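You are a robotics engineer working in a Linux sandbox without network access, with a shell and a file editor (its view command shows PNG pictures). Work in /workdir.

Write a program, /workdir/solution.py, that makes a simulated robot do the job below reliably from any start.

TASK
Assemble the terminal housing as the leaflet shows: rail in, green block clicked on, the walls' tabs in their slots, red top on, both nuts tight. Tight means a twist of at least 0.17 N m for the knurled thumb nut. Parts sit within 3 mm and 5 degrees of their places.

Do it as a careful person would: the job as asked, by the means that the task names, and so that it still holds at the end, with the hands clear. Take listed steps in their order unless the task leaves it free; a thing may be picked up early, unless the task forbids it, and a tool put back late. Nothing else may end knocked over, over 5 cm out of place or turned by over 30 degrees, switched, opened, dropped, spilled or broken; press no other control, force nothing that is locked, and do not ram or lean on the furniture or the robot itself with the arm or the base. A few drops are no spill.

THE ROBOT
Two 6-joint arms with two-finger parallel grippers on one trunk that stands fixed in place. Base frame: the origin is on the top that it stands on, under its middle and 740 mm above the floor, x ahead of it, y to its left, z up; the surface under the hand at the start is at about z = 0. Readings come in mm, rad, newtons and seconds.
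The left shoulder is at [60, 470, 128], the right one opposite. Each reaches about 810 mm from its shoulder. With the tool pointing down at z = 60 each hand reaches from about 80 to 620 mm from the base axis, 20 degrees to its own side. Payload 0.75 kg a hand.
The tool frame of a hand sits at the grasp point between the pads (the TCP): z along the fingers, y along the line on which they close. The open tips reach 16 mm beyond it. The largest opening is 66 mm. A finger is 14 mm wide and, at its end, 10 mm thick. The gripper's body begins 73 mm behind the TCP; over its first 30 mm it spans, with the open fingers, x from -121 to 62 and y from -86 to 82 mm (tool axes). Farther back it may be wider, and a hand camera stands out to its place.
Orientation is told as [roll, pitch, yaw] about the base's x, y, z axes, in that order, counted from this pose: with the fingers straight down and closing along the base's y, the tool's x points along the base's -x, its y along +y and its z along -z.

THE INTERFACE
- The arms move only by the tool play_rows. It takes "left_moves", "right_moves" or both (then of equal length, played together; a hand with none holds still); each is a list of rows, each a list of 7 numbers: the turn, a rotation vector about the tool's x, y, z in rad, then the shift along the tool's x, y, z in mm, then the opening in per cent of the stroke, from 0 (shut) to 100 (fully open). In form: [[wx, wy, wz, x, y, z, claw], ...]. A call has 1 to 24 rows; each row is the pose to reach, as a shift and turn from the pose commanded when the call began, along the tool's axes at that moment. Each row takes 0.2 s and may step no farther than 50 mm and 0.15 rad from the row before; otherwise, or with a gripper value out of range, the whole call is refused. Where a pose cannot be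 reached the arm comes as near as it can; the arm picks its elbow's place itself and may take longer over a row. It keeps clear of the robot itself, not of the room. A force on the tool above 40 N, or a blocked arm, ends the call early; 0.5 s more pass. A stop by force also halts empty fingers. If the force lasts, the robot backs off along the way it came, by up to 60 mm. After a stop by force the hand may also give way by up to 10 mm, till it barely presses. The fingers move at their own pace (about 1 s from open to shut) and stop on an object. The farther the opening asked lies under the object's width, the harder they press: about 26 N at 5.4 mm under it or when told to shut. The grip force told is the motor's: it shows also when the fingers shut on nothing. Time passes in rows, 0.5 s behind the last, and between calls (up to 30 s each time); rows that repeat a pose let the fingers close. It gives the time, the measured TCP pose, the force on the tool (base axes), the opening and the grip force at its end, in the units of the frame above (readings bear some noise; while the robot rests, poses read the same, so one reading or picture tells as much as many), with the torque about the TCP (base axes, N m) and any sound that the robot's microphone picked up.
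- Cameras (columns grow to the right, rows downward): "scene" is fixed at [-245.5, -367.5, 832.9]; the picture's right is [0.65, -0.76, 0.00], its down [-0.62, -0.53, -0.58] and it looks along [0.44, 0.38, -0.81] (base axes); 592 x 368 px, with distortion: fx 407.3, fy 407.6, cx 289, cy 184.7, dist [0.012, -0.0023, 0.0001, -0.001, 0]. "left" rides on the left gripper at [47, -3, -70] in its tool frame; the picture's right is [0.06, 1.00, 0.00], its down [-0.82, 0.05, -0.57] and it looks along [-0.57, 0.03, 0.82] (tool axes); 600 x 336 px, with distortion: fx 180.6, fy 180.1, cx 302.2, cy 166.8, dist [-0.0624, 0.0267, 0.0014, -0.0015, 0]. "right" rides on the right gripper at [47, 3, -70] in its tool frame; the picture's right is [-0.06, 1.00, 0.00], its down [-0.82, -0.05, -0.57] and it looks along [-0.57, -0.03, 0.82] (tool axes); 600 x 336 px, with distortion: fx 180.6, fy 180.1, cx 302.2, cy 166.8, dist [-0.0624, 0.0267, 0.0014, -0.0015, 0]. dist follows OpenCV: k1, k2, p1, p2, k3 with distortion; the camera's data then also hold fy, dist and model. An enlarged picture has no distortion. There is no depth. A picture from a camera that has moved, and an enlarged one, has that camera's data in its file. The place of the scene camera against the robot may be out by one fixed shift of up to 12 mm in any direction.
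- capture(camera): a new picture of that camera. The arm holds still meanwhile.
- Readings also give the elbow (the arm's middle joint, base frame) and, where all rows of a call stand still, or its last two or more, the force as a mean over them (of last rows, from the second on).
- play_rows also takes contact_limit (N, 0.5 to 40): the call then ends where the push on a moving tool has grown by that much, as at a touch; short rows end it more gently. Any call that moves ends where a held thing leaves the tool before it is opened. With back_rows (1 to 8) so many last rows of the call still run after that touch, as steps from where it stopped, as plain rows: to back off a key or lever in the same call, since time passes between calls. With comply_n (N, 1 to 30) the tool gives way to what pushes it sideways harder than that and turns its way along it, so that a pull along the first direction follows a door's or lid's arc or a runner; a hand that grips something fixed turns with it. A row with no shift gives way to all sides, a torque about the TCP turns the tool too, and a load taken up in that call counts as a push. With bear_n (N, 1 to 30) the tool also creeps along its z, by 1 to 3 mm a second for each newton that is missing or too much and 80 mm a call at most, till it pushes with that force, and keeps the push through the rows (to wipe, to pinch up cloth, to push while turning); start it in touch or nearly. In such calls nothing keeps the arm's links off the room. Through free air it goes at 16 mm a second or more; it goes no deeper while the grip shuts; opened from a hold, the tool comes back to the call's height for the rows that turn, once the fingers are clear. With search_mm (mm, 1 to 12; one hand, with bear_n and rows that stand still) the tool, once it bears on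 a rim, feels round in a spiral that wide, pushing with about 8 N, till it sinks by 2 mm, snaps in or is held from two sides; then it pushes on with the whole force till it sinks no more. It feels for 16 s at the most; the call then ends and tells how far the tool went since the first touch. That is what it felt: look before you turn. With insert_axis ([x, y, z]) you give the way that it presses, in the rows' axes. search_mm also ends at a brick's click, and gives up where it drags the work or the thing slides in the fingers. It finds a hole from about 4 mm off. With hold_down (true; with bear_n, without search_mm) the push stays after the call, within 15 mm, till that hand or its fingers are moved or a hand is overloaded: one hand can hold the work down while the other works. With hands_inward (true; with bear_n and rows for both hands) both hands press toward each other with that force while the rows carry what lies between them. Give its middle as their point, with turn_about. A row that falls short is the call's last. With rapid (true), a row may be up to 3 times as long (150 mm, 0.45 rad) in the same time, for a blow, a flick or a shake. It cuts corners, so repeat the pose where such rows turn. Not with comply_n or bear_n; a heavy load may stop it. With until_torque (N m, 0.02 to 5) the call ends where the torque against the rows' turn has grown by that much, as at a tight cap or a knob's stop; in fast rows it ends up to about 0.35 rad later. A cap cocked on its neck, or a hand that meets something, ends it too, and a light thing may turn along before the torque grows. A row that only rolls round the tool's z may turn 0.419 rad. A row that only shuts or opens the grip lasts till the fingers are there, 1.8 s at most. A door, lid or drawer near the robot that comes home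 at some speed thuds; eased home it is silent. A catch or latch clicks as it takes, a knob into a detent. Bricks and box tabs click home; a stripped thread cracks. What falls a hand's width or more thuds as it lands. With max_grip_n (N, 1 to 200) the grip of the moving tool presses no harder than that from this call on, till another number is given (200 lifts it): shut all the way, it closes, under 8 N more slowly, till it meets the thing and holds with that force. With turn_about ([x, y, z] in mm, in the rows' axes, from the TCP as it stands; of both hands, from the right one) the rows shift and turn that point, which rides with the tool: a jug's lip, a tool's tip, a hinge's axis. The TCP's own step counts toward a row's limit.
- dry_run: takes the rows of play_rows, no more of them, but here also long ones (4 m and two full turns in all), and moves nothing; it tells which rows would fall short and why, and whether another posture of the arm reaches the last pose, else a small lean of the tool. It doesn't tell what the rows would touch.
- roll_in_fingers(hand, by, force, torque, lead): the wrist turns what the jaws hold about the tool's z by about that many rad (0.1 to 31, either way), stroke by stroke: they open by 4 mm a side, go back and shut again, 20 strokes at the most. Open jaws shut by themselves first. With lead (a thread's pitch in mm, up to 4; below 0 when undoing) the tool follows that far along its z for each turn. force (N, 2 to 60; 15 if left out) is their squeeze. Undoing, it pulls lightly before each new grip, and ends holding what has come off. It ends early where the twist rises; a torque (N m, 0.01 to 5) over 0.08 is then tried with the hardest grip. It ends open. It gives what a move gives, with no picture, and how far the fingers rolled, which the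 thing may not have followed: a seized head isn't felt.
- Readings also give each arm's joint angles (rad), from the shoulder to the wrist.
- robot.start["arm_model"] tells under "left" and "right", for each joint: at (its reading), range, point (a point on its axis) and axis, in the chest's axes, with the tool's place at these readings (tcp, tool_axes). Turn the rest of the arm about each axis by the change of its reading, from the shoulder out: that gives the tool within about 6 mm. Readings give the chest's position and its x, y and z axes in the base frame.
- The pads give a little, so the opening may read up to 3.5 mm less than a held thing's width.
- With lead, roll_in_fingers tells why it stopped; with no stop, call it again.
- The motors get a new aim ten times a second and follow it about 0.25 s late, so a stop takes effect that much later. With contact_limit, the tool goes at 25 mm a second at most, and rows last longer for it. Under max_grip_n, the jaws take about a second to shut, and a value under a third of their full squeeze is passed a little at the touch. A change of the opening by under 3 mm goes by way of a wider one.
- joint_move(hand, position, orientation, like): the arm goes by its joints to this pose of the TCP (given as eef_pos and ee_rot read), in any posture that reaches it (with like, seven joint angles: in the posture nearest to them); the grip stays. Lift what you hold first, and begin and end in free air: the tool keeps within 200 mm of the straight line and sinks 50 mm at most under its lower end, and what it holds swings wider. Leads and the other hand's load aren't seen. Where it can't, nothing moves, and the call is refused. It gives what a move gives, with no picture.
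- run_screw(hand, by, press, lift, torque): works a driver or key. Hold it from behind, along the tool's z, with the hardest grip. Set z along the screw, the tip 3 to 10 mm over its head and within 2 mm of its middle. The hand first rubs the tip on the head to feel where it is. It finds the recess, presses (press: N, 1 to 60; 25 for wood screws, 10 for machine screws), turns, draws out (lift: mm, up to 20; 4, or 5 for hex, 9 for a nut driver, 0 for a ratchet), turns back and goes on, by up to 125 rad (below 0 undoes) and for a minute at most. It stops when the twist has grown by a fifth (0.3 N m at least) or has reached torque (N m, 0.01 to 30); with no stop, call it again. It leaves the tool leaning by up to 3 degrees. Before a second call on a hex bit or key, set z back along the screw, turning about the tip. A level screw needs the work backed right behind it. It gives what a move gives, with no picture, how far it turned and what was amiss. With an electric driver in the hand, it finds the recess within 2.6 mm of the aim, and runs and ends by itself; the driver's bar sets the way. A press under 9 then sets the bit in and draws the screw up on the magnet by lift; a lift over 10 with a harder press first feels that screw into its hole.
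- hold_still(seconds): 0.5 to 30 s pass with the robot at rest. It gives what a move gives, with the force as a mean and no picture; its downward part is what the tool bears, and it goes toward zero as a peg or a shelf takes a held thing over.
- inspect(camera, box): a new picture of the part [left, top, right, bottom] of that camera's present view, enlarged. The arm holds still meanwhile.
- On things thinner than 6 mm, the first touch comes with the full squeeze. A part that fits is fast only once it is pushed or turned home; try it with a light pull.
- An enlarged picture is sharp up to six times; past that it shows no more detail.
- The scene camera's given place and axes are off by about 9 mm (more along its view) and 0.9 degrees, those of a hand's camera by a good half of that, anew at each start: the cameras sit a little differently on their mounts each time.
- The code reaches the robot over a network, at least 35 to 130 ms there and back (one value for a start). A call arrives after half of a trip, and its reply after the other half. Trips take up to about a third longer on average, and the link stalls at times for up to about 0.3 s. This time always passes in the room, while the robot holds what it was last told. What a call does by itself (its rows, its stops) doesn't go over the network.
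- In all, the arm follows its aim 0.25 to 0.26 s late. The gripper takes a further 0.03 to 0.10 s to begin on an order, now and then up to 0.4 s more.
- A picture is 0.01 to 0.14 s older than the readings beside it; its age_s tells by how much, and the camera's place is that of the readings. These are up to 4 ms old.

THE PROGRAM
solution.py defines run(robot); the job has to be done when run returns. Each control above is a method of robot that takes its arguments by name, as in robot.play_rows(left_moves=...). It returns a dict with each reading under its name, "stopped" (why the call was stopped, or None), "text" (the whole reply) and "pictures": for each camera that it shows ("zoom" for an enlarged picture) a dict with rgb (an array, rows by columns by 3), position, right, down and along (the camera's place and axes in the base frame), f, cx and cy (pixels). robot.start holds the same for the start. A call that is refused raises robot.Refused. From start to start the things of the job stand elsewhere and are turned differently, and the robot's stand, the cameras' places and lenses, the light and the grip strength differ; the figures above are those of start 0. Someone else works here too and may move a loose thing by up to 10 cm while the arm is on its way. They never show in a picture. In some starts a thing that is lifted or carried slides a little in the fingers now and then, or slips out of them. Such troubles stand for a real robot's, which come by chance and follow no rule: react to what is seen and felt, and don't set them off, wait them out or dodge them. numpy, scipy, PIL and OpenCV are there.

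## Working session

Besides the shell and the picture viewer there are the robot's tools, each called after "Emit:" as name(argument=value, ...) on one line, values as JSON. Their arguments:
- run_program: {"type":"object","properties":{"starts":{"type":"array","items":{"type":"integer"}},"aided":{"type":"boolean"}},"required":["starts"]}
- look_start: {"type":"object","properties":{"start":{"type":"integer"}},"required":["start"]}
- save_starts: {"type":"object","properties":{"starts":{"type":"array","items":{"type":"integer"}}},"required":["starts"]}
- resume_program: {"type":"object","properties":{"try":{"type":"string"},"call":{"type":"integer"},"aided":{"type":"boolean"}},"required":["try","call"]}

Start 0 reads:
time: 0.0
left_eef_pos: [280.9, 68.1, 266.9]
left_ee_rot: [0.019, 0.011, -0.007]
left_wrist_force: [0.0, 0.2, 0.4]
left_wrist_torque: [0.0, 0.01, -0.01]
left_gripper_width: 66.2
left_grasp_force: 0.0
left_joint angles: [1.068, 0.419, 0.0, 0.853, 0.0, 1.892, 1.061]
left_elbow: [144.3, 316.0, 374.7]
right_eef_pos: [395.0, -274.9, 216.6]
right_ee_rot: [-0.012, 0.018, 0.005]
right_wrist_force: [0.5, 0.4, 0.2]
right_wrist_torque: [-0.01, 0.02, -0.02]
right_gripper_width: 66.2
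right_grasp_force: 0.0
right_joint angles: [0.527, 0.11, 0.0, 1.473, -0.002, 1.581, 0.522]
right_elbow: [140.1, -425.6, 420.5]
chest position: [0.0, -0.1, 127.9]
chest axes: [[1.0, 0.0, 0.0], [0.0, 1.0, 0.0], [0.0, 0.0, 1.0]]
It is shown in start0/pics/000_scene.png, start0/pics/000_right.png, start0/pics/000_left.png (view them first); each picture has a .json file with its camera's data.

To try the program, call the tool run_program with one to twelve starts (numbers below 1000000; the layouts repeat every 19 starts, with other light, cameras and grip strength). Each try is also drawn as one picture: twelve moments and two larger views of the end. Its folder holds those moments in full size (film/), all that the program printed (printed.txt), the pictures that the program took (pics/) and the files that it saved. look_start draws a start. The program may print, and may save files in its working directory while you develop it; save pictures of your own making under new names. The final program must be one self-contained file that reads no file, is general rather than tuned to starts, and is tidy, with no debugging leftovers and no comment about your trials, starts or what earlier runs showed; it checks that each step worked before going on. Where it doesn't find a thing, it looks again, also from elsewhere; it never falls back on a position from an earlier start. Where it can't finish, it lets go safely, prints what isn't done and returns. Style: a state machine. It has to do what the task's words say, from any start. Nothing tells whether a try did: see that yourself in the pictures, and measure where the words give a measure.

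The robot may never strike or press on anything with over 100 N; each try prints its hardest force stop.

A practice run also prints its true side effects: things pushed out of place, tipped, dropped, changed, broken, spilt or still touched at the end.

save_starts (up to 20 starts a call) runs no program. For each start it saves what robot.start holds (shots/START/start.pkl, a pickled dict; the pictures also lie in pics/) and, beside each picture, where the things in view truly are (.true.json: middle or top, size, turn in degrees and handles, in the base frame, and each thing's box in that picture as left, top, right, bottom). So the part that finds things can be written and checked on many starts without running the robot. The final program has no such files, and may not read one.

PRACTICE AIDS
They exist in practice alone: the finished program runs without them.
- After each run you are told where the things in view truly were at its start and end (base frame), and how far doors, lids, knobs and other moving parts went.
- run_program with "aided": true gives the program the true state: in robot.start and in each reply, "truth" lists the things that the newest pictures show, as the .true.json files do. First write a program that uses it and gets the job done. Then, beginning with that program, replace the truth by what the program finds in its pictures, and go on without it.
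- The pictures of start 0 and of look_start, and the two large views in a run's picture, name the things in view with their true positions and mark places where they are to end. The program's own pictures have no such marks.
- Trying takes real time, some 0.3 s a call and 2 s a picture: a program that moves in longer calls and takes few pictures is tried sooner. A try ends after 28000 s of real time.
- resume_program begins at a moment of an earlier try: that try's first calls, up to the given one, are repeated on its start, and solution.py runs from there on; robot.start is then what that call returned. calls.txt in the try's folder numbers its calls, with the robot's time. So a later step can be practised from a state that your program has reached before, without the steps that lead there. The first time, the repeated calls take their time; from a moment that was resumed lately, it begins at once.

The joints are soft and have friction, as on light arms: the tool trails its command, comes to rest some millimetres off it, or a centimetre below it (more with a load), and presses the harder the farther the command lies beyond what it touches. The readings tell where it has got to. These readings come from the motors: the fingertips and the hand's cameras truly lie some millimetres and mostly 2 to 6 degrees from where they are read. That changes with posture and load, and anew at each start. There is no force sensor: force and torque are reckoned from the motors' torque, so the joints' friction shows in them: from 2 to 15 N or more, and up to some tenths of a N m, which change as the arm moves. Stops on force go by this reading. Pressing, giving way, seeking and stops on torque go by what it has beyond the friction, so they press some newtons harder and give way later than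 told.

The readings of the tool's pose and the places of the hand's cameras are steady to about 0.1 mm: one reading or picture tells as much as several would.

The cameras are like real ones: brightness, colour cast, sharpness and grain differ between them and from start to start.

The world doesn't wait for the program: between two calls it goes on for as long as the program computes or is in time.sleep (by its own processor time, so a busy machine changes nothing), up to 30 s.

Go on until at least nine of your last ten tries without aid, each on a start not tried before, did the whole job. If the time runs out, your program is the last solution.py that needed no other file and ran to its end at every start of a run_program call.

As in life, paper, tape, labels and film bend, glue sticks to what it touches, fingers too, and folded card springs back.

```bash
cd /workdir; ls -laR . | head -50; cat start0/pics/*.json; nproc; free -g; python3 -c "import cv2, scipy, numpy; print(cv2.__version__, scipy.__version__, numpy.__version__)"; pip list 2>/dev/null
```

```text
.:
total 16
drwxr-xr-x  4 agent agent 4096 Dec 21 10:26 .
drwxr-xr-x 22 root  root  4096 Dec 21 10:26 ..
drwxr-xr-x  2 agent agent 4096 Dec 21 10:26 pics
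drwxr-xr-x  3 agent agent 4096 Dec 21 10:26 start0

./pics:
total 8
drwxr-xr-x 2 agent agent 4096 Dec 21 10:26 .
drwxr-xr-x 4 agent agent 4096 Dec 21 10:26 ..

./start0:
total 12
drwxr-xr-x 3 agent agent 4096 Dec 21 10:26 .
drwxr-xr-x 4 agent agent 4096 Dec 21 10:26 ..
drwxr-xr-x 2 agent agent 4096 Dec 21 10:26 pics

./start0/pics:
total 796
drwxr-xr-x 2 agent agent   4096 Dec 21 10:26 .
drwxr-xr-x 3 agent agent   4096 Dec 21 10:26 ..
-rw-r--r-- 1 agent agent    273 Jan  1  1970 000_left.json
-rw-r--r-- 1 agent agent 241887 Jan  1  1970 000_left.png
-rw-r--r-- 1 agent agent    277 Jan  1  1970 000_right.json
-rw-r--r-- 1 agent agent 235794 Jan  1  1970 000_right.png
-rw-r--r-- 1 agent agent    272 Jan  1  1970 000_scene.json
-rw-r--r-- 1 agent agent 310778 Jan  1  1970 000_scene.png
{"position": [233.5, 65.3, 336.5], "right": [-0.0527, 0.9984, 0.0197], "down": [0.8231, 0.0322, 0.5669], "along": [0.5654, 0.0461, -0.8235], "f": 180.6, "cx": 302.2, "cy": 166.8, "fy": 180.1, "dist": [-0.0624, 0.0267, 0.0014, -0.0015, 0], "model": "radial", "age_s": 0.047}{"position": [349.9, -271.4, 287.6], "right": [0.0537, 0.9985, -0.0123], "down": [0.8271, -0.0376, 0.5608], "along": [0.5595, -0.0402, -0.8278], "f": 180.6, "cx": 302.2, "cy": 166.8, "fy": 180.1, "dist": [-0.0624, 0.0267, 0.0014, -0.0015, 0], "model": "radial", "age_s": 0.032}{"position": [-245.5, -367.5, 832.9], "right": [0.6493, -0.7605, 0.0], "down": [-0.6192, -0.5287, -0.5806], "along": [0.4416, 0.377, -0.8142], "f": 407.3, "cx": 289.0, "cy": 184.7, "fy": 407.6, "dist": [0.012, -0.0023, 0.0001, -0.001, 0], "model": "radial", "age_s": 0.08}2
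               total        used        free      shared  buff/cache   available
Mem:               3           0           3           0           0           3
Swap:              0           0           0
4.12.0 1.16.1 2.3.5
```

View /workdir/start0/pics/000_scene.png

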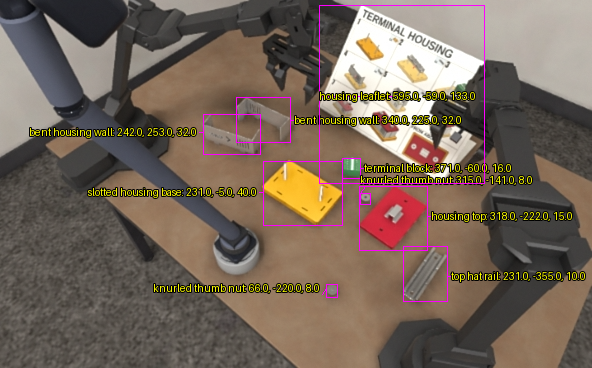

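View /workdir/start0/pics/000_right.png

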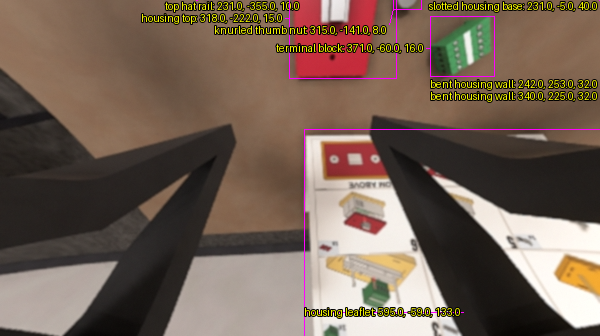

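View /workdir/start0/pics/000_left.png

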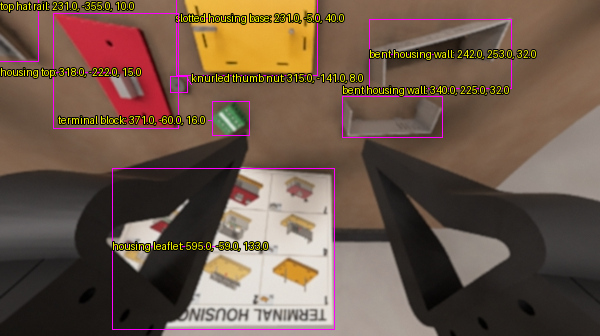

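Emit:
save_starts(starts=[0,1,2,3,4,5,6,7,8,9,10,11,12,13,14,15,16,17,18])

```text
shots/0: start.pkl, pics/000_scene.true.json, pics/000_right.true.json, pics/000_left.true.json
shots/1: start.pkl, pics/000_scene.true.json, pics/000_right.true.json, pics/000_left.true.json
shots/2: start.pkl, pics/000_scene.true.json, pics/000_right.true.json, pics/000_left.true.json
shots/3: start.pkl, pics/000_scene.true.json, pics/000_right.true.json, pics/000_left.true.json
shots/4: start.pkl, pics/000_scene.true.json, pics/000_right.true.json, pics/000_left.true.json
shots/5: start.pkl, pics/000_scene.true.json, pics/000_right.true.json, pics/000_left.true.json
shots/6: start.pkl, pics/000_scene.true.json, pics/000_right.true.json, pics/000_left.true.json
shots/7: start.pkl, pics/000_scene.true.json, pics/000_right.true.json, pics/000_left.true.json
shots/8: start.pkl, pics/000_scene.true.json, pics/000_right.true.json, pics/000_left.true.json
shots/9: start.pkl, pics/000_scene.true.json, pics/000_right.true.json, pics/000_left.true.json
shots/10: start.pkl, pics/000_scene.true.json, pics/000_right.true.json, pics/000_left.true.json
shots/11: start.pkl, pics/000_scene.true.json, pics/000_right.true.json, pics/000_left.true.json
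shots/12: start.pkl, pics/000_scene.true.json, pics/000_right.true.json, pics/000_left.true.json
shots/13: start.pkl, pics/000_scene.true.json, pics/000_right.true.json, pics/000_left.true.json
shots/14: start.pkl, pics/000_scene.true.json, pics/000_right.true.json, pics/000_left.true.json
shots/15: start.pkl, pics/000_scene.true.json, pics/000_right.true.json, pics/000_left.true.json
shots/16: start.pkl, pics/000_scene.true.json, pics/000_right.true.json, pics/000_left.true.json
shots/17: start.pkl, pics/000_scene.true.json, pics/000_right.true.json, pics/000_left.true.json
shots/18: start.pkl, pics/000_scene.true.json, pics/000_right.true.json, pics/000_left.true.json
```

Emit:
look_start(start=1)

```text
time: 0.0
left_eef_pos: [337.5, 101.1, 215.3]
left_ee_rot: [0.017, 0.014, -0.005]
left_wrist_force: [-0.6, 1.5, 0.4]
left_wrist_torque: [0.02, -0.03, -0.01]
left_gripper_width: 65.9
left_grasp_force: 0.2
left_joint angles: [0.925, 0.386, 0.0, 1.08, 0.002, 1.698, 0.92]
left_elbow: [158.4, 338.4, 382.6]
right_eef_pos: [304.4, -179.2, 277.3]
right_ee_rot: [-0.016, 0.012, 0.004]
right_wrist_force: [-0.5, 0.4, 0.4]
right_wrist_torque: [-0.01, -0.06, 0.01]
right_gripper_width: 66.1
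right_grasp_force: 0.1
right_joint angles: [0.871, 0.099, 0.0, 1.283, 0.0, 1.78, 0.867]
right_elbow: [118.5, -401.1, 419.3]
chest position: [0.2, -0.0, 128.0]
chest axes: [[1.0, 0.0, 0.0], [0.0, 1.0, 0.0], [0.0, 0.0, 1.0]]
pictures: runs/002_start1/pics/000_scene.png, runs/002_start1/pics/000_right.png, runs/002_start1/pics/000_left.png
```

```bash
cd /workdir; ls -R shots/0 runs; cat shots/0/pics/000_scene.true.json; echo; python3 -c "
import pickle
s=pickle.load(open('shots/0/start.pkl','rb'))
for k,v in s.items():
    if k=='pictures':
        for c,p in v.items(): print(c,{a:(b if a!='rgb' else b.shape) for a,b in p.items()})
    else: print(k,v)
"
```

```text
runs:
002_start1

runs/002_start1:
pics

runs/002_start1/pics:
000_left.json
000_left.png
000_right.json
000_right.png
000_scene.json
000_scene.png

shots/0:
pics
start.pkl

shots/0/pics:
000_left.json
000_left.png
000_left.true.json
000_right.json
000_right.png
000_right.true.json
000_scene.json
000_scene.png
000_scene.true.json
{"time_s": 0.0, "things": [{"name": "slotted housing base", "centre": [231.0, -5.0, 40.0], "size": [174.0, 114.0, 80.0], "yaw": -88.0, "tilt": 0, "foot_top_z": [0.0, 80.0], "box": [263, 161, 342, 225]}, {"name": "top hat rail", "centre": [231.0, -355.0, 10.0], "size": [136.0, 35.0, 19.0], "yaw": 180.0, "tilt": 0, "foot_top_z": [0.0, 19.0], "box": [403, 246, 447, 301]}, {"name": "bent housing wall", "centre": [242.0, 253.0, 32.0], "size": [150.0, 44.0, 63.0], "yaw": -73.0, "tilt": 0, "foot_top_z": [0.0, 63.0], "box": [203, 114, 260, 154]}, {"name": "bent housing wall", "centre": [340.0, 225.0, 32.0], "size": [150.0, 44.0, 63.0], "yaw": 96.0, "tilt": 0, "foot_top_z": [0.0, 63.0], "box": [236, 97, 290, 142]}, {"name": "housing top", "centre": [318.0, -222.0, 15.0], "size": [157.0, 97.0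, 30.0], "yaw": 178.0, "tilt": 0, "foot_top_z": [0.0, 30.0], "box": [359, 186, 427, 250]}, {"name": "terminal block", "centre": [371.0, -60.0, 16.0], "size": [40.0, 44.0, 31.0], "yaw": -147.0, "tilt": 0, "foot_top_z": [0.0, 31.0], "box": [342, 158, 360, 178]}, {"name": "knurled thumb nut", "centre": [66.0, -220.0, 8.0], "size": [24.0, 24.0, 15.0], "yaw": -99.0, "tilt": 0, "foot_top_z": [0.0, 15.0], "box": [326, 284, 337, 297]}, {"name": "knurled thumb nut", "centre": [315.0, -141.0, 8.0], "size": [24.0, 24.0, 15.0], "yaw": -92.0, "tilt": 0, "foot_top_z": [0.0, 15.0], "box": [360, 193, 370, 204]}, {"name": "housing leaflet", "centre": [595.0, -59.0, 133.0], "size": [420.0, 193.0, 265.0], "yaw": -93.0, "tilt": 0, "foot_top_z": [0.0, 265.0], "box": [319, 5, 484, 183]}]}
stopped None
text time: 0.0
left_eef_pos: [280.9, 68.1, 266.9]
left_ee_rot: [0.019, 0.011, -0.007]
left_wrist_force: [0.0, 0.2, 0.4]
left_wrist_torque: [0.0, 0.01, -0.01]
left_gripper_width: 66.2
left_grasp_force: 0.0
left_joint angles: [1.068, 0.419, 0.0, 0.853, 0.0, 1.892, 1.061]
left_elbow: [144.3, 316.0, 374.7]
right_eef_pos: [395.0, -274.9, 216.6]
right_ee_rot: [-0.012, 0.018, 0.005]
right_wrist_force: [0.5, 0.4, 0.2]
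right_wrist_torque: [-0.01, 0.02, -0.02]
right_gripper_width: 66.2
right_grasp_force: 0.0
right_joint angles: [0.527, 0.11, 0.0, 1.473, -0.002, 1.581, 0.522]
right_elbow: [140.1, -425.6, 420.5]
chest position: [0.0, -0.1, 127.9]
chest axes: [[1.0, 0.0, 0.0], [0.0, 1.0, 0.0], [0.0, 0.0, 1.0]]
time 0.0
left_eef_pos [280.9, 68.1, 266.9]
left_ee_rot [0.019, 0.011, -0.007]
left_wrist_force [0.0, 0.2, 0.4]
left_wrist_torque [0.0, 0.01, -0.01]
left_gripper_width 66.2
left_grasp_force 0.0
left_joint angles [1.068, 0.419, 0.0, 0.853, 0.0, 1.892, 1.061]
left_elbow [144.3, 316.0, 374.7]
right_eef_pos [395.0, -274.9, 216.6]
right_ee_rot [-0.012, 0.018, 0.005]
right_wrist_force [0.5, 0.4, 0.2]
right_wrist_torque [-0.01, 0.02, -0.02]
right_gripper_width 66.2
right_grasp_force 0.0
right_joint angles [0.527, 0.11, 0.0, 1.473, -0.002, 1.581, 0.522]
right_elbow [140.1, -425.6, 420.5]
chest position [0.0, -0.1, 127.9]
chest axes [[1.0, 0.0, 0.0], [0.0, 1.0, 0.0], [0.0, 0.0, 1.0]]
scene {'position': array([-245.5, -367.5,  832.9]), 'right': array([ 0.6493, -0.7605,  0.    ]), 'down': array([-0.6192, -0.5287, -0.5806]), 'along': array([ 0.4416,  0.377 , -0.8142]), 'f': 407.3, 'cx': 289.0, 'cy': 184.7, 'fy': 407.6, 'dist': array([ 0.012 , -0.0023,  0.0001, -0.001 ,  0.    ]), 'model': 'radial', 'age_s': 0.08, 'rgb': (368, 592, 3)}
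right {'position': array([ 349.9, -271.4,  287.6]), 'right': array([ 0.0537,  0.9985, -0.0123]), 'down': array([ 0.8271, -0.0376,  0.5608]), 'along': array([ 0.5595, -0.0402, -0.8278]), 'f': 180.6, 'cx': 302.2, 'cy': 166.8, 'fy': 180.1, 'dist': array([-0.0624,  0.0267,  0.0014, -0.0015,  0.    ]), 'model': 'radial', 'age_s': 0.032, 'rgb': (336, 600, 3)}
left {'position': array([233.5,  65.3, 336.5]), 'right': array([-0.0527,  0.9984,  0.0197]), 'down': array([0.8231, 0.0322, 0.5669]), 'along': array([ 0.5654,  0.0461, -0.8235]), 'f': 180.6, 'cx': 302.2, 'cy': 166.8, 'fy': 180.1, 'dist': array([-0.0624,  0.0267,  0.0014, -0.0015,  0.    ]), 'model': 'radial', 'age_s': 0.047, 'rgb': (336, 600, 3)}
arm_model {'left': {'at': [1.06814, 0.41818, 0.0, 0.85294, 0.00087, 1.89246, 1.06081], 'range': [[-3.05433, 3.05433], [-1.81514, 1.22173], [0.0, 0.0], [0.03491, 3.10669], [-3.05433, 3.05433], [-1.8326, 2.19911], [-3.05433, 3.05433]], 'point': [[60.0, 470.0, -48.0], [60.0, 470.0, 0.0], [60.0, 470.0, 0.0], [144.9, 315.6, 250.0], [237.0, 148.1, 309.0], [283.0, 64.4, 338.6], [281.8, 66.3, 233.8]], 'axis': [[0.0, 0.0, -1.0], [0.8763, 0.4817, 0.0], [0.0, 0.0, 0.0], [0.8763, 0.4817, 0.0], [-0.4603, 0.8373, -0.2952], [0.8764, 0.4815, -0.0008], [0.0113, -0.0189, 0.9998]], 'slides': [False, False, False, False, False, False, False], 'tcp': [280.8, 68.1, 138.9], 'tool_axes': [[-0.9999, 0.0067, 0.0106], [0.0069, 0.9998, 0.0188], [-0.0105, 0.0189, -0.9998]]}, 'right': {'at': [0.52796, 0.10996, 0.0, 1.47236, -0.00105, 1.58144, 0.52116], 'range': [[-3.05433, 3.05433], [-1.81514, 1.22173], [0.0, 0.0], [0.03491, 3.10669], [-3.05433, 3.05433], [-1.8326, 2.19911], [-3.05433, 3.05433]], 'point': [[60.0, -470.0, -48.0], [60.0, -470.0, 0.0], [60.0, -470.0, 0.0], [139.6, -423.6, 291.7], [312.3, -322.9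, 289.4], [398.7, -272.5, 288.3], [396.7, -273.8, 183.5]], 'axis': [[0.0, 0.0, 1.0], [-0.5037, 0.8639, 0.0], [0.0, 0.0, 0.0], [-0.5037, 0.8639, 0.0], [0.8638, 0.5037, -0.0115], [-0.5038, 0.8638, -0.001], [-0.0186, -0.0121, -0.9998]], 'slides': [False, False, False, False, False, False, False], 'tcp': [395.0, -274.9, 88.6], 'tool_axes': [[-0.9998, -0.0059, 0.0179], [-0.0061, 0.9999, -0.0119], [-0.0178, -0.0121, -0.9998]]}}
```

View /workdir/runs/002_start1/pics/000_scene.png

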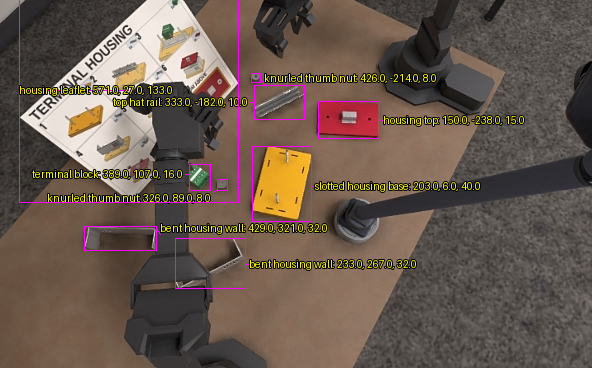

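```bash
cd /workdir; mkdir -p tmp; cat > tmp/m.py <<'E'
import pickle, numpy as np, cv2, json
ims=[]
for i in range(19):
    s=pickle.load(open(f'shots/{i}/start.pkl','rb'))
    im=s['scene']['rgb'][:,:,::-1].copy() if 'scene' in s else s['pictures']['scene']['rgb'][:,:,::-1].copy()
    p=s['pictures']['scene']
    print(i,im.shape,p['position'],p['f'],s['pictures']['left']['f'],s['pictures']['left']['rgb'].shape, s['left_eef_pos'],s['right_eef_pos'], s['arm_model']['left']['point'][1],s['arm_model']['right']['point'][1])
    cv2.putText(im,str(i),(5,25),0,1,(0,255,255),2)
    ims.append(cv2.resize(im,(592,368)))
ims.append(ims[0]*0)
for k in range(0,20,10):
    g=ims[k:k+10]+[ims[-1]]*2
    cv2.imwrite(f'tmp/m{k}.png',np.vstack([np.hstack(g[r*3:r*3+3]) for r in range(4)]))
for i in range(19):
    T={}
    for c in ('scene','left','right'):
        for t in json.load(open(f'shots/{i}/pics/000_{c}.true.json'))['things']:
            T[(t['name'],tuple(t['centre']))]=t
    print(i)
    for k in sorted(T): print('   ',k,T[k]['size'],T[k]['yaw'],T[k]['tilt'])
E
python3 tmp/m.py
```

```text
0 (368, 592, 3) [-245.5 -367.5  832.9] 407.3 180.6 (336, 600, 3) [280.9, 68.1, 266.9] [395.0, -274.9, 216.6] [60.0, 470.0, 0.0] [60.0, -470.0, 0.0]
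1 (368, 592, 3) [ -2.2 282.9 946. ] 391.4 180.6 (336, 600, 3) [337.5, 101.1, 215.3] [304.4, -179.2, 277.3] [60.0, 470.0, 0.0] [60.0, -470.0, 0.0]
2 (368, 592, 3) [-143.1 1028.9 1495.2] 508.7 180.6 (336, 600, 3) [367.9, 197.9, 216.3] [284.7, -38.5, 244.3] [60.0, 470.0, 0.0] [60.0, -470.0, 0.0]
3 (368, 592, 3) [ -98.1  863.9 1069.4] 508.7 180.6 (336, 600, 3) [287.1, 12.2, 214.2] [325.3, -262.2, 261.9] [60.0, 470.0, 0.0] [60.0, -470.0, 0.0]
4 (368, 592, 3) [-149.   119.5 1322.8] 508.7 180.6 (336, 600, 3) [327.5, 132.6, 215.8] [318.8, -150.6, 245.7] [60.0, 470.0, 0.0] [60.0, -470.0, 0.0]
5 (368, 592, 3) [-257.3  764.6 1172.1] 508.7 180.6 (336, 600, 3) [395.5, 471.2, 274.6] [311.5, -279.8, 280.4] [60.0, 470.0, 0.0] [60.0, -470.0, 0.0]
6 (368, 592, 3) [-292.8 -413.1  739.7] 445.1 180.6 (336, 600, 3) [321.7, 145.3, 237.3] [312.6, -163.9, 217.2] [60.0, 470.0, 0.0] [60.0, -470.0, 0.0]
7 (368, 592, 3) [-275.2  469.6  793.4] 412.5 180.6 (336, 600, 3) [303.6, 181.8, 280.1] [335.7, -108.5, 242.4] [60.0, 470.0, 0.0] [60.0, -470.0, 0.0]
8 (368, 592, 3) [-1020.1 -2106.7  1459.5] 508.7 180.6 (336, 600, 3) [286.8, 6.8, 214.3] [344.8, -365.5, 291.5] [60.0, 470.0, 0.0] [60.0, -470.0, 0.0]
9 (368, 592, 3) [ 872.6  569.1 1048.4] 508.7 180.6 (336, 600, 3) [325.2, 136.4, 215.4] [310.9, -166.9, 237.0] [60.0, 470.0, 0.0] [60.0, -470.0, 0.0]
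10 (368, 592, 3) [  21.2  -26.1 1124.8] 395.4 180.6 (336, 600, 3) [311.5, 168.2, 241.3] [340.7, -88.7, 243.7] [60.0, 470.0, 0.0] [60.0, -470.0, 0.0]
11 (368, 592, 3) [  33.6   53.5 1030.5] 424.1 180.6 (336, 600, 3) [284.7, 211.8, 304.7] [349.0, -37.0, 214.0] [60.0, 470.0, 0.0] [60.0, -470.0, 0.0]
12 (368, 592, 3) [-236.6  578.2 1190. ] 507.0 180.6 (336, 600, 3) [306.6, 177.4, 267.2] [337.5, -96.2, 215.3] [60.0, 470.0, 0.0] [60.0, -470.0, 0.0]
13 (368, 592, 3) [-125.9 -910.3  936.5] 508.7 180.6 (336, 600, 3) [300.3, 187.7, 287.0] [331.8, -117.2, 216.8] [60.0, 470.0, 0.0] [60.0, -470.0, 0.0]
14 (368, 592, 3) [  35.8 -569.8  732.7] 446.0 180.6 (336, 600, 3) [368.0, 195.8, 217.0] [279.7, -65.4, 242.8] [60.0, 470.0, 0.0] [60.0, -470.0, 0.0]
15 (368, 592, 3) [ -93.5 -284.9 1402.5] 508.7 180.6 (336, 600, 3) [276.4, 222.5, 301.6] [286.6, -26.3, 259.7] [60.0, 470.0, 0.0] [60.0, -470.0, 0.0]
16 (368, 592, 3) [    2.5 -1062.5   832.8] 508.7 180.6 (336, 600, 3) [364.2, 204.8, 217.4] [273.9, -87.1, 267.6] [60.0, 470.0, 0.0] [60.0, -470.0, 0.0]
17 (368, 592, 3) [-360.5 -490.9  695.4] 469.2 180.6 (336, 600, 3) [303.8, 181.9, 248.4] [344.4, -66.1, 214.1] [60.0, 470.0, 0.0] [60.0, -470.0, 0.0]
18 (368, 592, 3) [ -646.6 -1196.6  1040.6] 508.7 180.6 (336, 600, 3) [312.8, 165.3, 264.8] [339.3, -91.1, 215.7] [60.0, 470.0, 0.0] [60.0, -470.0, 0.0]
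0
    ('bent housing wall', (242.0, 253.0, 32.0)) [150.0, 44.0, 63.0] -73.0 0
    ('bent housing wall', (340.0, 225.0, 32.0)) [150.0, 44.0, 63.0] 96.0 0
    ('housing leaflet', (595.0, -59.0, 133.0)) [420.0, 193.0, 265.0] -93.0 0
    ('housing top', (318.0, -222.0, 15.0)) [157.0, 97.0, 30.0] 178.0 0
    ('knurled thumb nut', (66.0, -220.0, 8.0)) [24.0, 24.0, 15.0] -99.0 0
    ('knurled thumb nut', (315.0, -141.0, 8.0)) [24.0, 24.0, 15.0] -92.0 0
    ('slotted housing base', (231.0, -5.0, 40.0)) [174.0, 114.0, 80.0] -88.0 0
    ('terminal block', (371.0, -60.0, 16.0)) [40.0, 44.0, 31.0] -147.0 0
    ('top hat rail', (231.0, -355.0, 10.0)) [136.0, 35.0, 19.0] 180.0 0
1
    ('bent housing wall', (233.0, 267.0, 32.0)) [150.0, 44.0, 63.0] -121.0 0
    ('bent housing wall', (429.0, 321.0, 32.0)) [150.0, 44.0, 63.0] 30.0 0
    ('housing leaflet', (571.0, 27.0, 133.0)) [420.0, 193.0, 265.0] -94.0 0
    ('housing top', (150.0, -238.0, 15.0)) [157.0, 97.0, 30.0] 28.0 0
    ('knurled thumb nut', (326.0, 89.0, 8.0)) [24.0, 24.0, 15.0] -66.0 0
    ('knurled thumb nut', (426.0, -214.0, 8.0)) [24.0, 24.0, 15.0] -136.0 0
    ('slotted housing base', (203.0, 6.0, 40.0)) [174.0, 114.0, 80.0] -70.0 0
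    ('terminal block', (389.0, 107.0, 16.0)) [40.0, 44.0, 31.0] -94.0 0
    ('top hat rail', (333.0, -182.0, 10.0)) [136.0, 35.0, 19.0] -118.0 0
2
    ('bent housing wall', (154.0, 265.0, 32.0)) [150.0, 44.0, 63.0] 144.0 0
    ('bent housing wall', (391.0, 398.0, 32.0)) [150.0, 44.0, 63.0] 115.0 0
    ('housing leaflet', (598.0, 128.0, 133.0)) [420.0, 193.0, 265.0] -98.0 0
    ('housing top', (188.0, -236.0, 15.0)) [157.0, 97.0, 30.0] 5.0 0
    ('knurled thumb nut', (101.0, 14.0, 8.0)) [24.0, 24.0, 15.0] -18.0 0
    ('knurled thumb nut', (201.0, 12.0, 8.0)) [24.0, 24.0, 15.0] 110.0 0
    ('slotted housing base', (305.0, 71.0, 40.0)) [174.0, 114.0, 80.0] -95.0 0
    ('terminal block', (372.0, 247.0, 16.0)) [40.0, 44.0, 31.0] -76.0 0
    ('top hat rail', (502.0, -141.0, 10.0)) [136.0, 35.0, 19.0] -173.0 0
3
    ('bent housing wall', (313.0, 301.0, 32.0)) [150.0, 44.0, 63.0] -64.0 0
    ('bent housing wall', (318.0, 97.0, 32.0)) [150.0, 44.0, 63.0] 105.0 0
    ('housing leaflet', (545.0, -4.0, 133.0)) [420.0, 193.0, 265.0] -91.0 0
    ('housing top', (182.0, -282.0, 15.0)) [157.0, 97.0, 30.0] -32.0 0
    ('knurled thumb nut', (83.0, 146.0, 8.0)) [24.0, 24.0, 15.0] -50.0 0
    ('knurled thumb nut', (291.0, -112.0, 8.0)) [24.0, 24.0, 15.0] 87.0 0
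    ('slotted housing base', (179.0, -10.0, 40.0)) [174.0, 114.0, 80.0] -106.0 0
    ('terminal block', (124.0, 271.0, 16.0)) [40.0, 44.0, 31.0] -77.0 0
    ('top hat rail', (432.0, -305.0, 10.0)) [136.0, 35.0, 19.0] -54.0 0
4
    ('bent housing wall', (226.0, 210.0, 32.0)) [150.0, 44.0, 63.0] -105.0 0
    ('bent housing wall', (397.0, 232.0, 32.0)) [150.0, 44.0, 63.0] -21.0 0
    ('housing leaflet', (568.0, -130.0, 133.0)) [420.0, 193.0, 265.0] -87.0 0
    ('housing top', (108.0, -309.0, 15.0)) [157.0, 97.0, 30.0] -126.0 0
    ('knurled thumb nut', (60.0, -94.0, 8.0)) [24.0, 24.0, 15.0] 123.0 0
    ('knurled thumb nut', (307.0, 139.0, 8.0)) [24.0, 24.0, 15.0] 62.0 0
    ('slotted housing base', (249.0, -13.0, 40.0)) [174.0, 114.0, 80.0] -74.0 0
    ('terminal block', (97.0, 170.0, 16.0)) [40.0, 44.0, 31.0] -158.0 0
    ('top hat rail', (288.0, -228.0, 10.0)) [136.0, 35.0, 19.0] -75.0 0
5
    ('bent housing wall', (112.0, 241.0, 32.0)) [150.0, 44.0, 63.0] -101.0 0
    ('bent housing wall', (349.0, 163.0, 32.0)) [150.0, 44.0, 63.0] -49.0 0
    ('housing leaflet', (564.0, -28.0, 133.0)) [420.0, 193.0, 265.0] -89.0 0
    ('housing top', (54.0, -267.0, 15.0)) [157.0, 97.0, 30.0] 33.0 0
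    ('knurled thumb nut', (114.0, -117.0, 8.0)) [24.0, 24.0, 15.0] 53.0 0
    ('knurled thumb nut', (348.0, -241.0, 8.0)) [24.0, 24.0, 15.0] 152.0 0
    ('slotted housing base', (270.0, -66.0, 40.0)) [174.0, 114.0, 80.0] 88.0 0
    ('terminal block', (389.0, -164.0, 16.0)) [40.0, 44.0, 31.0] 34.0 0
    ('top hat rail', (242.0, -323.0, 10.0)) [136.0, 35.0, 19.0] -44.0 0
6
    ('bent housing wall', (262.0, 239.0, 32.0)) [150.0, 44.0, 63.0] -123.0 0
    ('bent housing wall', (432.0, 436.0, 32.0)) [150.0, 44.0, 63.0] -71.0 0
    ('housing leaflet', (680.0, 122.0, 133.0)) [420.0, 193.0, 265.0] -89.0 0
    ('housing top', (137.0, -235.0, 15.0)) [157.0, 97.0, 30.0] -166.0 0
    ('knurled thumb nut', (193.0, -119.0, 8.0)) [24.0, 24.0, 15.0] 33.0 0
    ('knurled thumb nut', (493.0, -186.0, 8.0)) [24.0, 24.0, 15.0] 177.0 0
    ('slotted housing base', (260.0, 63.0, 40.0)) [174.0, 114.0, 80.0] 158.0 0
    ('terminal block', (491.0, 189.0, 16.0)) [40.0, 44.0, 31.0] -42.0 0
    ('top hat rail', (413.0, -76.0, 10.0)) [136.0, 35.0, 19.0] -170.0 0
7
    ('bent housing wall', (99.0, 284.0, 32.0)) [150.0, 44.0, 63.0] 94.0 0
    ('bent housing wall', (303.0, 287.0, 32.0)) [150.0, 44.0, 63.0] 137.0 0
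    ('housing leaflet', (517.0, -46.0, 133.0)) [420.0, 193.0, 265.0] -90.0 0
    ('housing top', (296.0, -294.0, 15.0)) [157.0, 97.0, 30.0] -94.0 0
    ('knurled thumb nut', (328.0, -22.0, 8.0)) [24.0, 24.0, 15.0] -76.0 0
    ('knurled thumb nut', (376.0, 44.0, 8.0)) [24.0, 24.0, 15.0] 40.0 0
    ('slotted housing base', (141.0, 47.0, 40.0)) [174.0, 114.0, 80.0] 90.0 0
    ('terminal block', (270.0, 169.0, 16.0)) [40.0, 44.0, 31.0] 106.0 0
    ('top hat rail', (189.0, -139.0, 10.0)) [136.0, 35.0, 19.0] 162.0 0
8
    ('bent housing wall', (123.0, 149.0, 32.0)) [150.0, 44.0, 63.0] 2.0 0
    ('bent housing wall', (325.0, 245.0, 32.0)) [150.0, 44.0, 63.0] 172.0 0
    ('housing leaflet', (612.0, -96.0, 133.0)) [420.0, 193.0, 265.0] -87.0 0
    ('housing top', (88.0, -144.0, 15.0)) [157.0, 97.0, 30.0] 2.0 0
    ('knurled thumb nut', (406.0, -195.0, 8.0)) [24.0, 24.0, 15.0] -55.0 0
    ('slotted housing base', (280.0, -40.0, 40.0)) [174.0, 114.0, 80.0] -101.0 0
    ('terminal block', (415.0, 24.0, 16.0)) [40.0, 44.0, 31.0] 132.0 0
    ('top hat rail', (326.0, -310.0, 10.0)) [136.0, 35.0, 19.0] 110.0 0
9
    ('bent housing wall', (36.0, -261.0, 32.0)) [150.0, 44.0, 63.0] -158.0 0
    ('bent housing wall', (189.0, -258.0, 32.0)) [150.0, 44.0, 63.0] -89.0 0
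    ('housing top', (107.0, 159.0, 15.0)) [157.0, 97.0, 30.0] 57.0 0
    ('knurled thumb nut', (261.0, 116.0, 8.0)) [24.0, 24.0, 15.0] 16.0 0
    ('knurled thumb nut', (376.0, 100.0, 8.0)) [24.0, 24.0, 15.0] 2.0 0
    ('slotted housing base', (179.0, -54.0, 40.0)) [174.0, 114.0, 80.0] 81.0 0
    ('terminal block', (383.0, -124.0, 16.0)) [40.0, 44.0, 31.0] -39.0 0
    ('top hat rail', (-18.0, 136.0, 10.0)) [136.0, 35.0, 19.0] 97.0 0
10
    ('bent housing wall', (243.0, 360.0, 32.0)) [150.0, 44.0, 63.0] 39.0 0
    ('bent housing wall', (385.0, 199.0, 32.0)) [150.0, 44.0, 63.0] -172.0 0
    ('housing leaflet', (593.0, -12.0, 133.0)) [420.0, 193.0, 265.0] -90.0 0
    ('housing top', (147.0, -246.0, 15.0)) [157.0, 97.0, 30.0] 20.0 0
    ('knurled thumb nut', (183.0, 126.0, 8.0)) [24.0, 24.0, 15.0] 127.0 0
    ('knurled thumb nut', (434.0, -199.0, 8.0)) [24.0, 24.0, 15.0] -89.0 0
    ('slotted housing base', (233.0, -24.0, 40.0)) [174.0, 114.0, 80.0] -74.0 0
    ('terminal block', (364.0, 17.0, 16.0)) [40.0, 44.0, 31.0] -25.0 0
    ('top hat rail', (454.0, -314.0, 10.0)) [136.0, 35.0, 19.0] 124.0 0
11
    ('bent housing wall', (217.0, 265.0, 32.0)) [150.0, 44.0, 63.0] -86.0 0
    ('bent housing wall', (334.0, 34.0, 32.0)) [150.0, 44.0, 63.0] -95.0 0
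    ('housing leaflet', (565.0, 27.0, 133.0)) [420.0, 193.0, 265.0] -85.0 0
    ('housing top', (271.0, -167.0, 15.0)) [157.0, 97.0, 30.0] -176.0 0
    ('knurled thumb nut', (326.0, 157.0, 8.0)) [24.0, 24.0, 15.0] -116.0 0
    ('knurled thumb nut', (415.0, 94.0, 8.0)) [24.0, 24.0, 15.0] -138.0 0
    ('slotted housing base', (202.0, 40.0, 40.0)) [174.0, 114.0, 80.0] -86.0 0
    ('terminal block', (125.0, 212.0, 16.0)) [40.0, 44.0, 31.0] -114.0 0
    ('top hat rail', (376.0, -324.0, 10.0)) [136.0, 35.0, 19.0] 86.0 0
12
    ('bent housing wall', (145.0, 283.0, 32.0)) [150.0, 44.0, 63.0] 91.0 0
    ('bent housing wall', (423.0, 281.0, 32.0)) [150.0, 44.0, 63.0] -131.0 0
    ('housing leaflet', (621.0, 41.0, 133.0)) [420.0, 193.0, 265.0] -87.0 0
    ('housing top', (355.0, -393.0, 15.0)) [157.0, 97.0, 30.0] -122.0 0
    ('knurled thumb nut', (243.0, 192.0, 8.0)) [24.0, 24.0, 15.0] 59.0 0
    ('knurled thumb nut', (297.0, 190.0, 8.0)) [24.0, 24.0, 15.0] 21.0 0
    ('slotted housing base', (272.0, 8.0, 40.0)) [174.0, 114.0, 80.0] -78.0 0
    ('terminal block', (397.0, 82.0, 16.0)) [40.0, 44.0, 31.0] 121.0 0
    ('top hat rail', (308.0, -152.0, 10.0)) [136.0, 35.0, 19.0] -154.0 0
13
    ('bent housing wall', (208.0, 302.0, 32.0)) [150.0, 44.0, 63.0] 66.0 0
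    ('bent housing wall', (367.0, 358.0, 32.0)) [150.0, 44.0, 63.0] -139.0 0
    ('housing leaflet', (607.0, -134.0, 133.0)) [420.0, 193.0, 265.0] -88.0 0
    ('housing top', (189.0, -334.0, 15.0)) [157.0, 97.0, 30.0] -28.0 0
    ('knurled thumb nut', (389.0, -60.0, 8.0)) [24.0, 24.0, 15.0] 9.0 0
    ('knurled thumb nut', (467.0, -76.0, 8.0)) [24.0, 24.0, 15.0] -126.0 0
    ('slotted housing base', (367.0, 109.0, 40.0)) [174.0, 114.0, 80.0] -103.0 0
    ('terminal block', (217.0, 169.0, 16.0)) [40.0, 44.0, 31.0] -140.0 0
    ('top hat rail', (401.0, -229.0, 10.0)) [136.0, 35.0, 19.0] 111.0 0
14
    ('bent housing wall', (105.0, 227.0, 32.0)) [150.0, 44.0, 63.0] 115.0 0
    ('bent housing wall', (390.0, 306.0, 32.0)) [150.0, 44.0, 63.0] -45.0 0
    ('housing leaflet', (665.0, 9.0, 133.0)) [420.0, 193.0, 265.0] -93.0 0
    ('housing top', (144.0, -203.0, 15.0)) [157.0, 97.0, 30.0] -75.0 0
    ('knurled thumb nut', (431.0, -207.0, 8.0)) [24.0, 24.0, 15.0] -18.0 0
    ('knurled thumb nut', (517.0, 57.0, 8.0)) [24.0, 24.0, 15.0] 36.0 0
    ('slotted housing base', (245.0, 28.0, 40.0)) [174.0, 114.0, 80.0] -85.0 0
    ('terminal block', (490.0, 165.0, 16.0)) [40.0, 44.0, 31.0] 68.0 0
    ('top hat rail', (405.0, -53.0, 10.0)) [136.0, 35.0, 19.0] 79.0 0
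15
    ('bent housing wall', (197.0, 270.0, 32.0)) [150.0, 44.0, 63.0] -22.0 0
    ('bent housing wall', (441.0, 328.0, 32.0)) [150.0, 44.0, 63.0] -13.0 0
    ('housing leaflet', (675.0, 7.0, 133.0)) [420.0, 193.0, 265.0] -89.0 0
    ('housing top', (175.0, -245.0, 15.0)) [157.0, 97.0, 30.0] -3.0 0
    ('knurled thumb nut', (371.0, 245.0, 8.0)) [24.0, 24.0, 15.0] -92.0 0
    ('knurled thumb nut', (471.0, 40.0, 8.0)) [24.0, 24.0, 15.0] 80.0 0
    ('slotted housing base', (237.0, 9.0, 40.0)) [174.0, 114.0, 80.0] 134.0 0
    ('terminal block', (314.0, -172.0, 16.0)) [40.0, 44.0, 31.0] 30.0 0
    ('top hat rail', (412.0, -433.0, 10.0)) [136.0, 35.0, 19.0] 69.0 0
16
    ('bent housing wall', (331.0, 337.0, 32.0)) [150.0, 44.0, 63.0] -78.0 0
    ('bent housing wall', (499.0, 147.0, 32.0)) [150.0, 44.0, 63.0] 99.0 0
    ('housing leaflet', (660.0, 52.0, 133.0)) [420.0, 193.0, 265.0] -88.0 0
    ('housing top', (148.0, -248.0, 15.0)) [157.0, 97.0, 30.0] 98.0 0
    ('knurled thumb nut', (292.0, -80.0, 8.0)) [24.0, 24.0, 15.0] -122.0 0
    ('knurled thumb nut', (461.0, -72.0, 8.0)) [24.0, 24.0, 15.0] -58.0 0
    ('slotted housing base', (326.0, 124.0, 40.0)) [174.0, 114.0, 80.0] 140.0 0
    ('terminal block', (384.0, -92.0, 16.0)) [40.0, 44.0, 31.0] -151.0 0
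    ('top hat rail', (569.0, -254.0, 10.0)) [136.0, 35.0, 19.0] -152.0 0
17
    ('bent housing wall', (94.0, 209.0, 32.0)) [150.0, 44.0, 63.0] 140.0 0
    ('bent housing wall', (301.0, 197.0, 32.0)) [150.0, 44.0, 63.0] -167.0 0
    ('housing leaflet', (508.0, -87.0, 133.0)) [420.0, 193.0, 265.0] -91.0 0
    ('housing top', (28.0, -189.0, 15.0)) [157.0, 97.0, 30.0] -171.0 0
    ('knurled thumb nut', (360.0, 67.0, 8.0)) [24.0, 24.0, 15.0] -171.0 0
    ('knurled thumb nut', (373.0, 126.0, 8.0)) [24.0, 24.0, 15.0] 102.0 0
    ('slotted housing base', (193.0, 2.0, 40.0)) [174.0, 114.0, 80.0] -88.0 0
    ('terminal block', (203.0, -126.0, 16.0)) [40.0, 44.0, 31.0] 179.0 0
    ('top hat rail', (230.0, -245.0, 10.0)) [136.0, 35.0, 19.0] 161.0 0
18
    ('bent housing wall', (225.0, 277.0, 32.0)) [150.0, 44.0, 63.0] -167.0 0
    ('bent housing wall', (402.0, 137.0, 32.0)) [150.0, 44.0, 63.0] -9.0 0
    ('housing leaflet', (614.0, 110.0, 133.0)) [420.0, 193.0, 265.0] -89.0 0
    ('housing top', (212.0, -259.0, 15.0)) [157.0, 97.0, 30.0] 46.0 0
    ('knurled thumb nut', (106.0, 27.0, 8.0)) [24.0, 24.0, 15.0] 163.0 0
    ('knurled thumb nut', (401.0, -227.0, 8.0)) [24.0, 24.0, 15.0] -109.0 0
    ('slotted housing base', (229.0, 23.0, 40.0)) [174.0, 114.0, 80.0] -99.0 0
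    ('terminal block', (411.0, 267.0, 16.0)) [40.0, 44.0, 31.0] -59.0 0
    ('top hat rail', (423.0, -336.0, 10.0)) [136.0, 35.0, 19.0] -157.0 0
```

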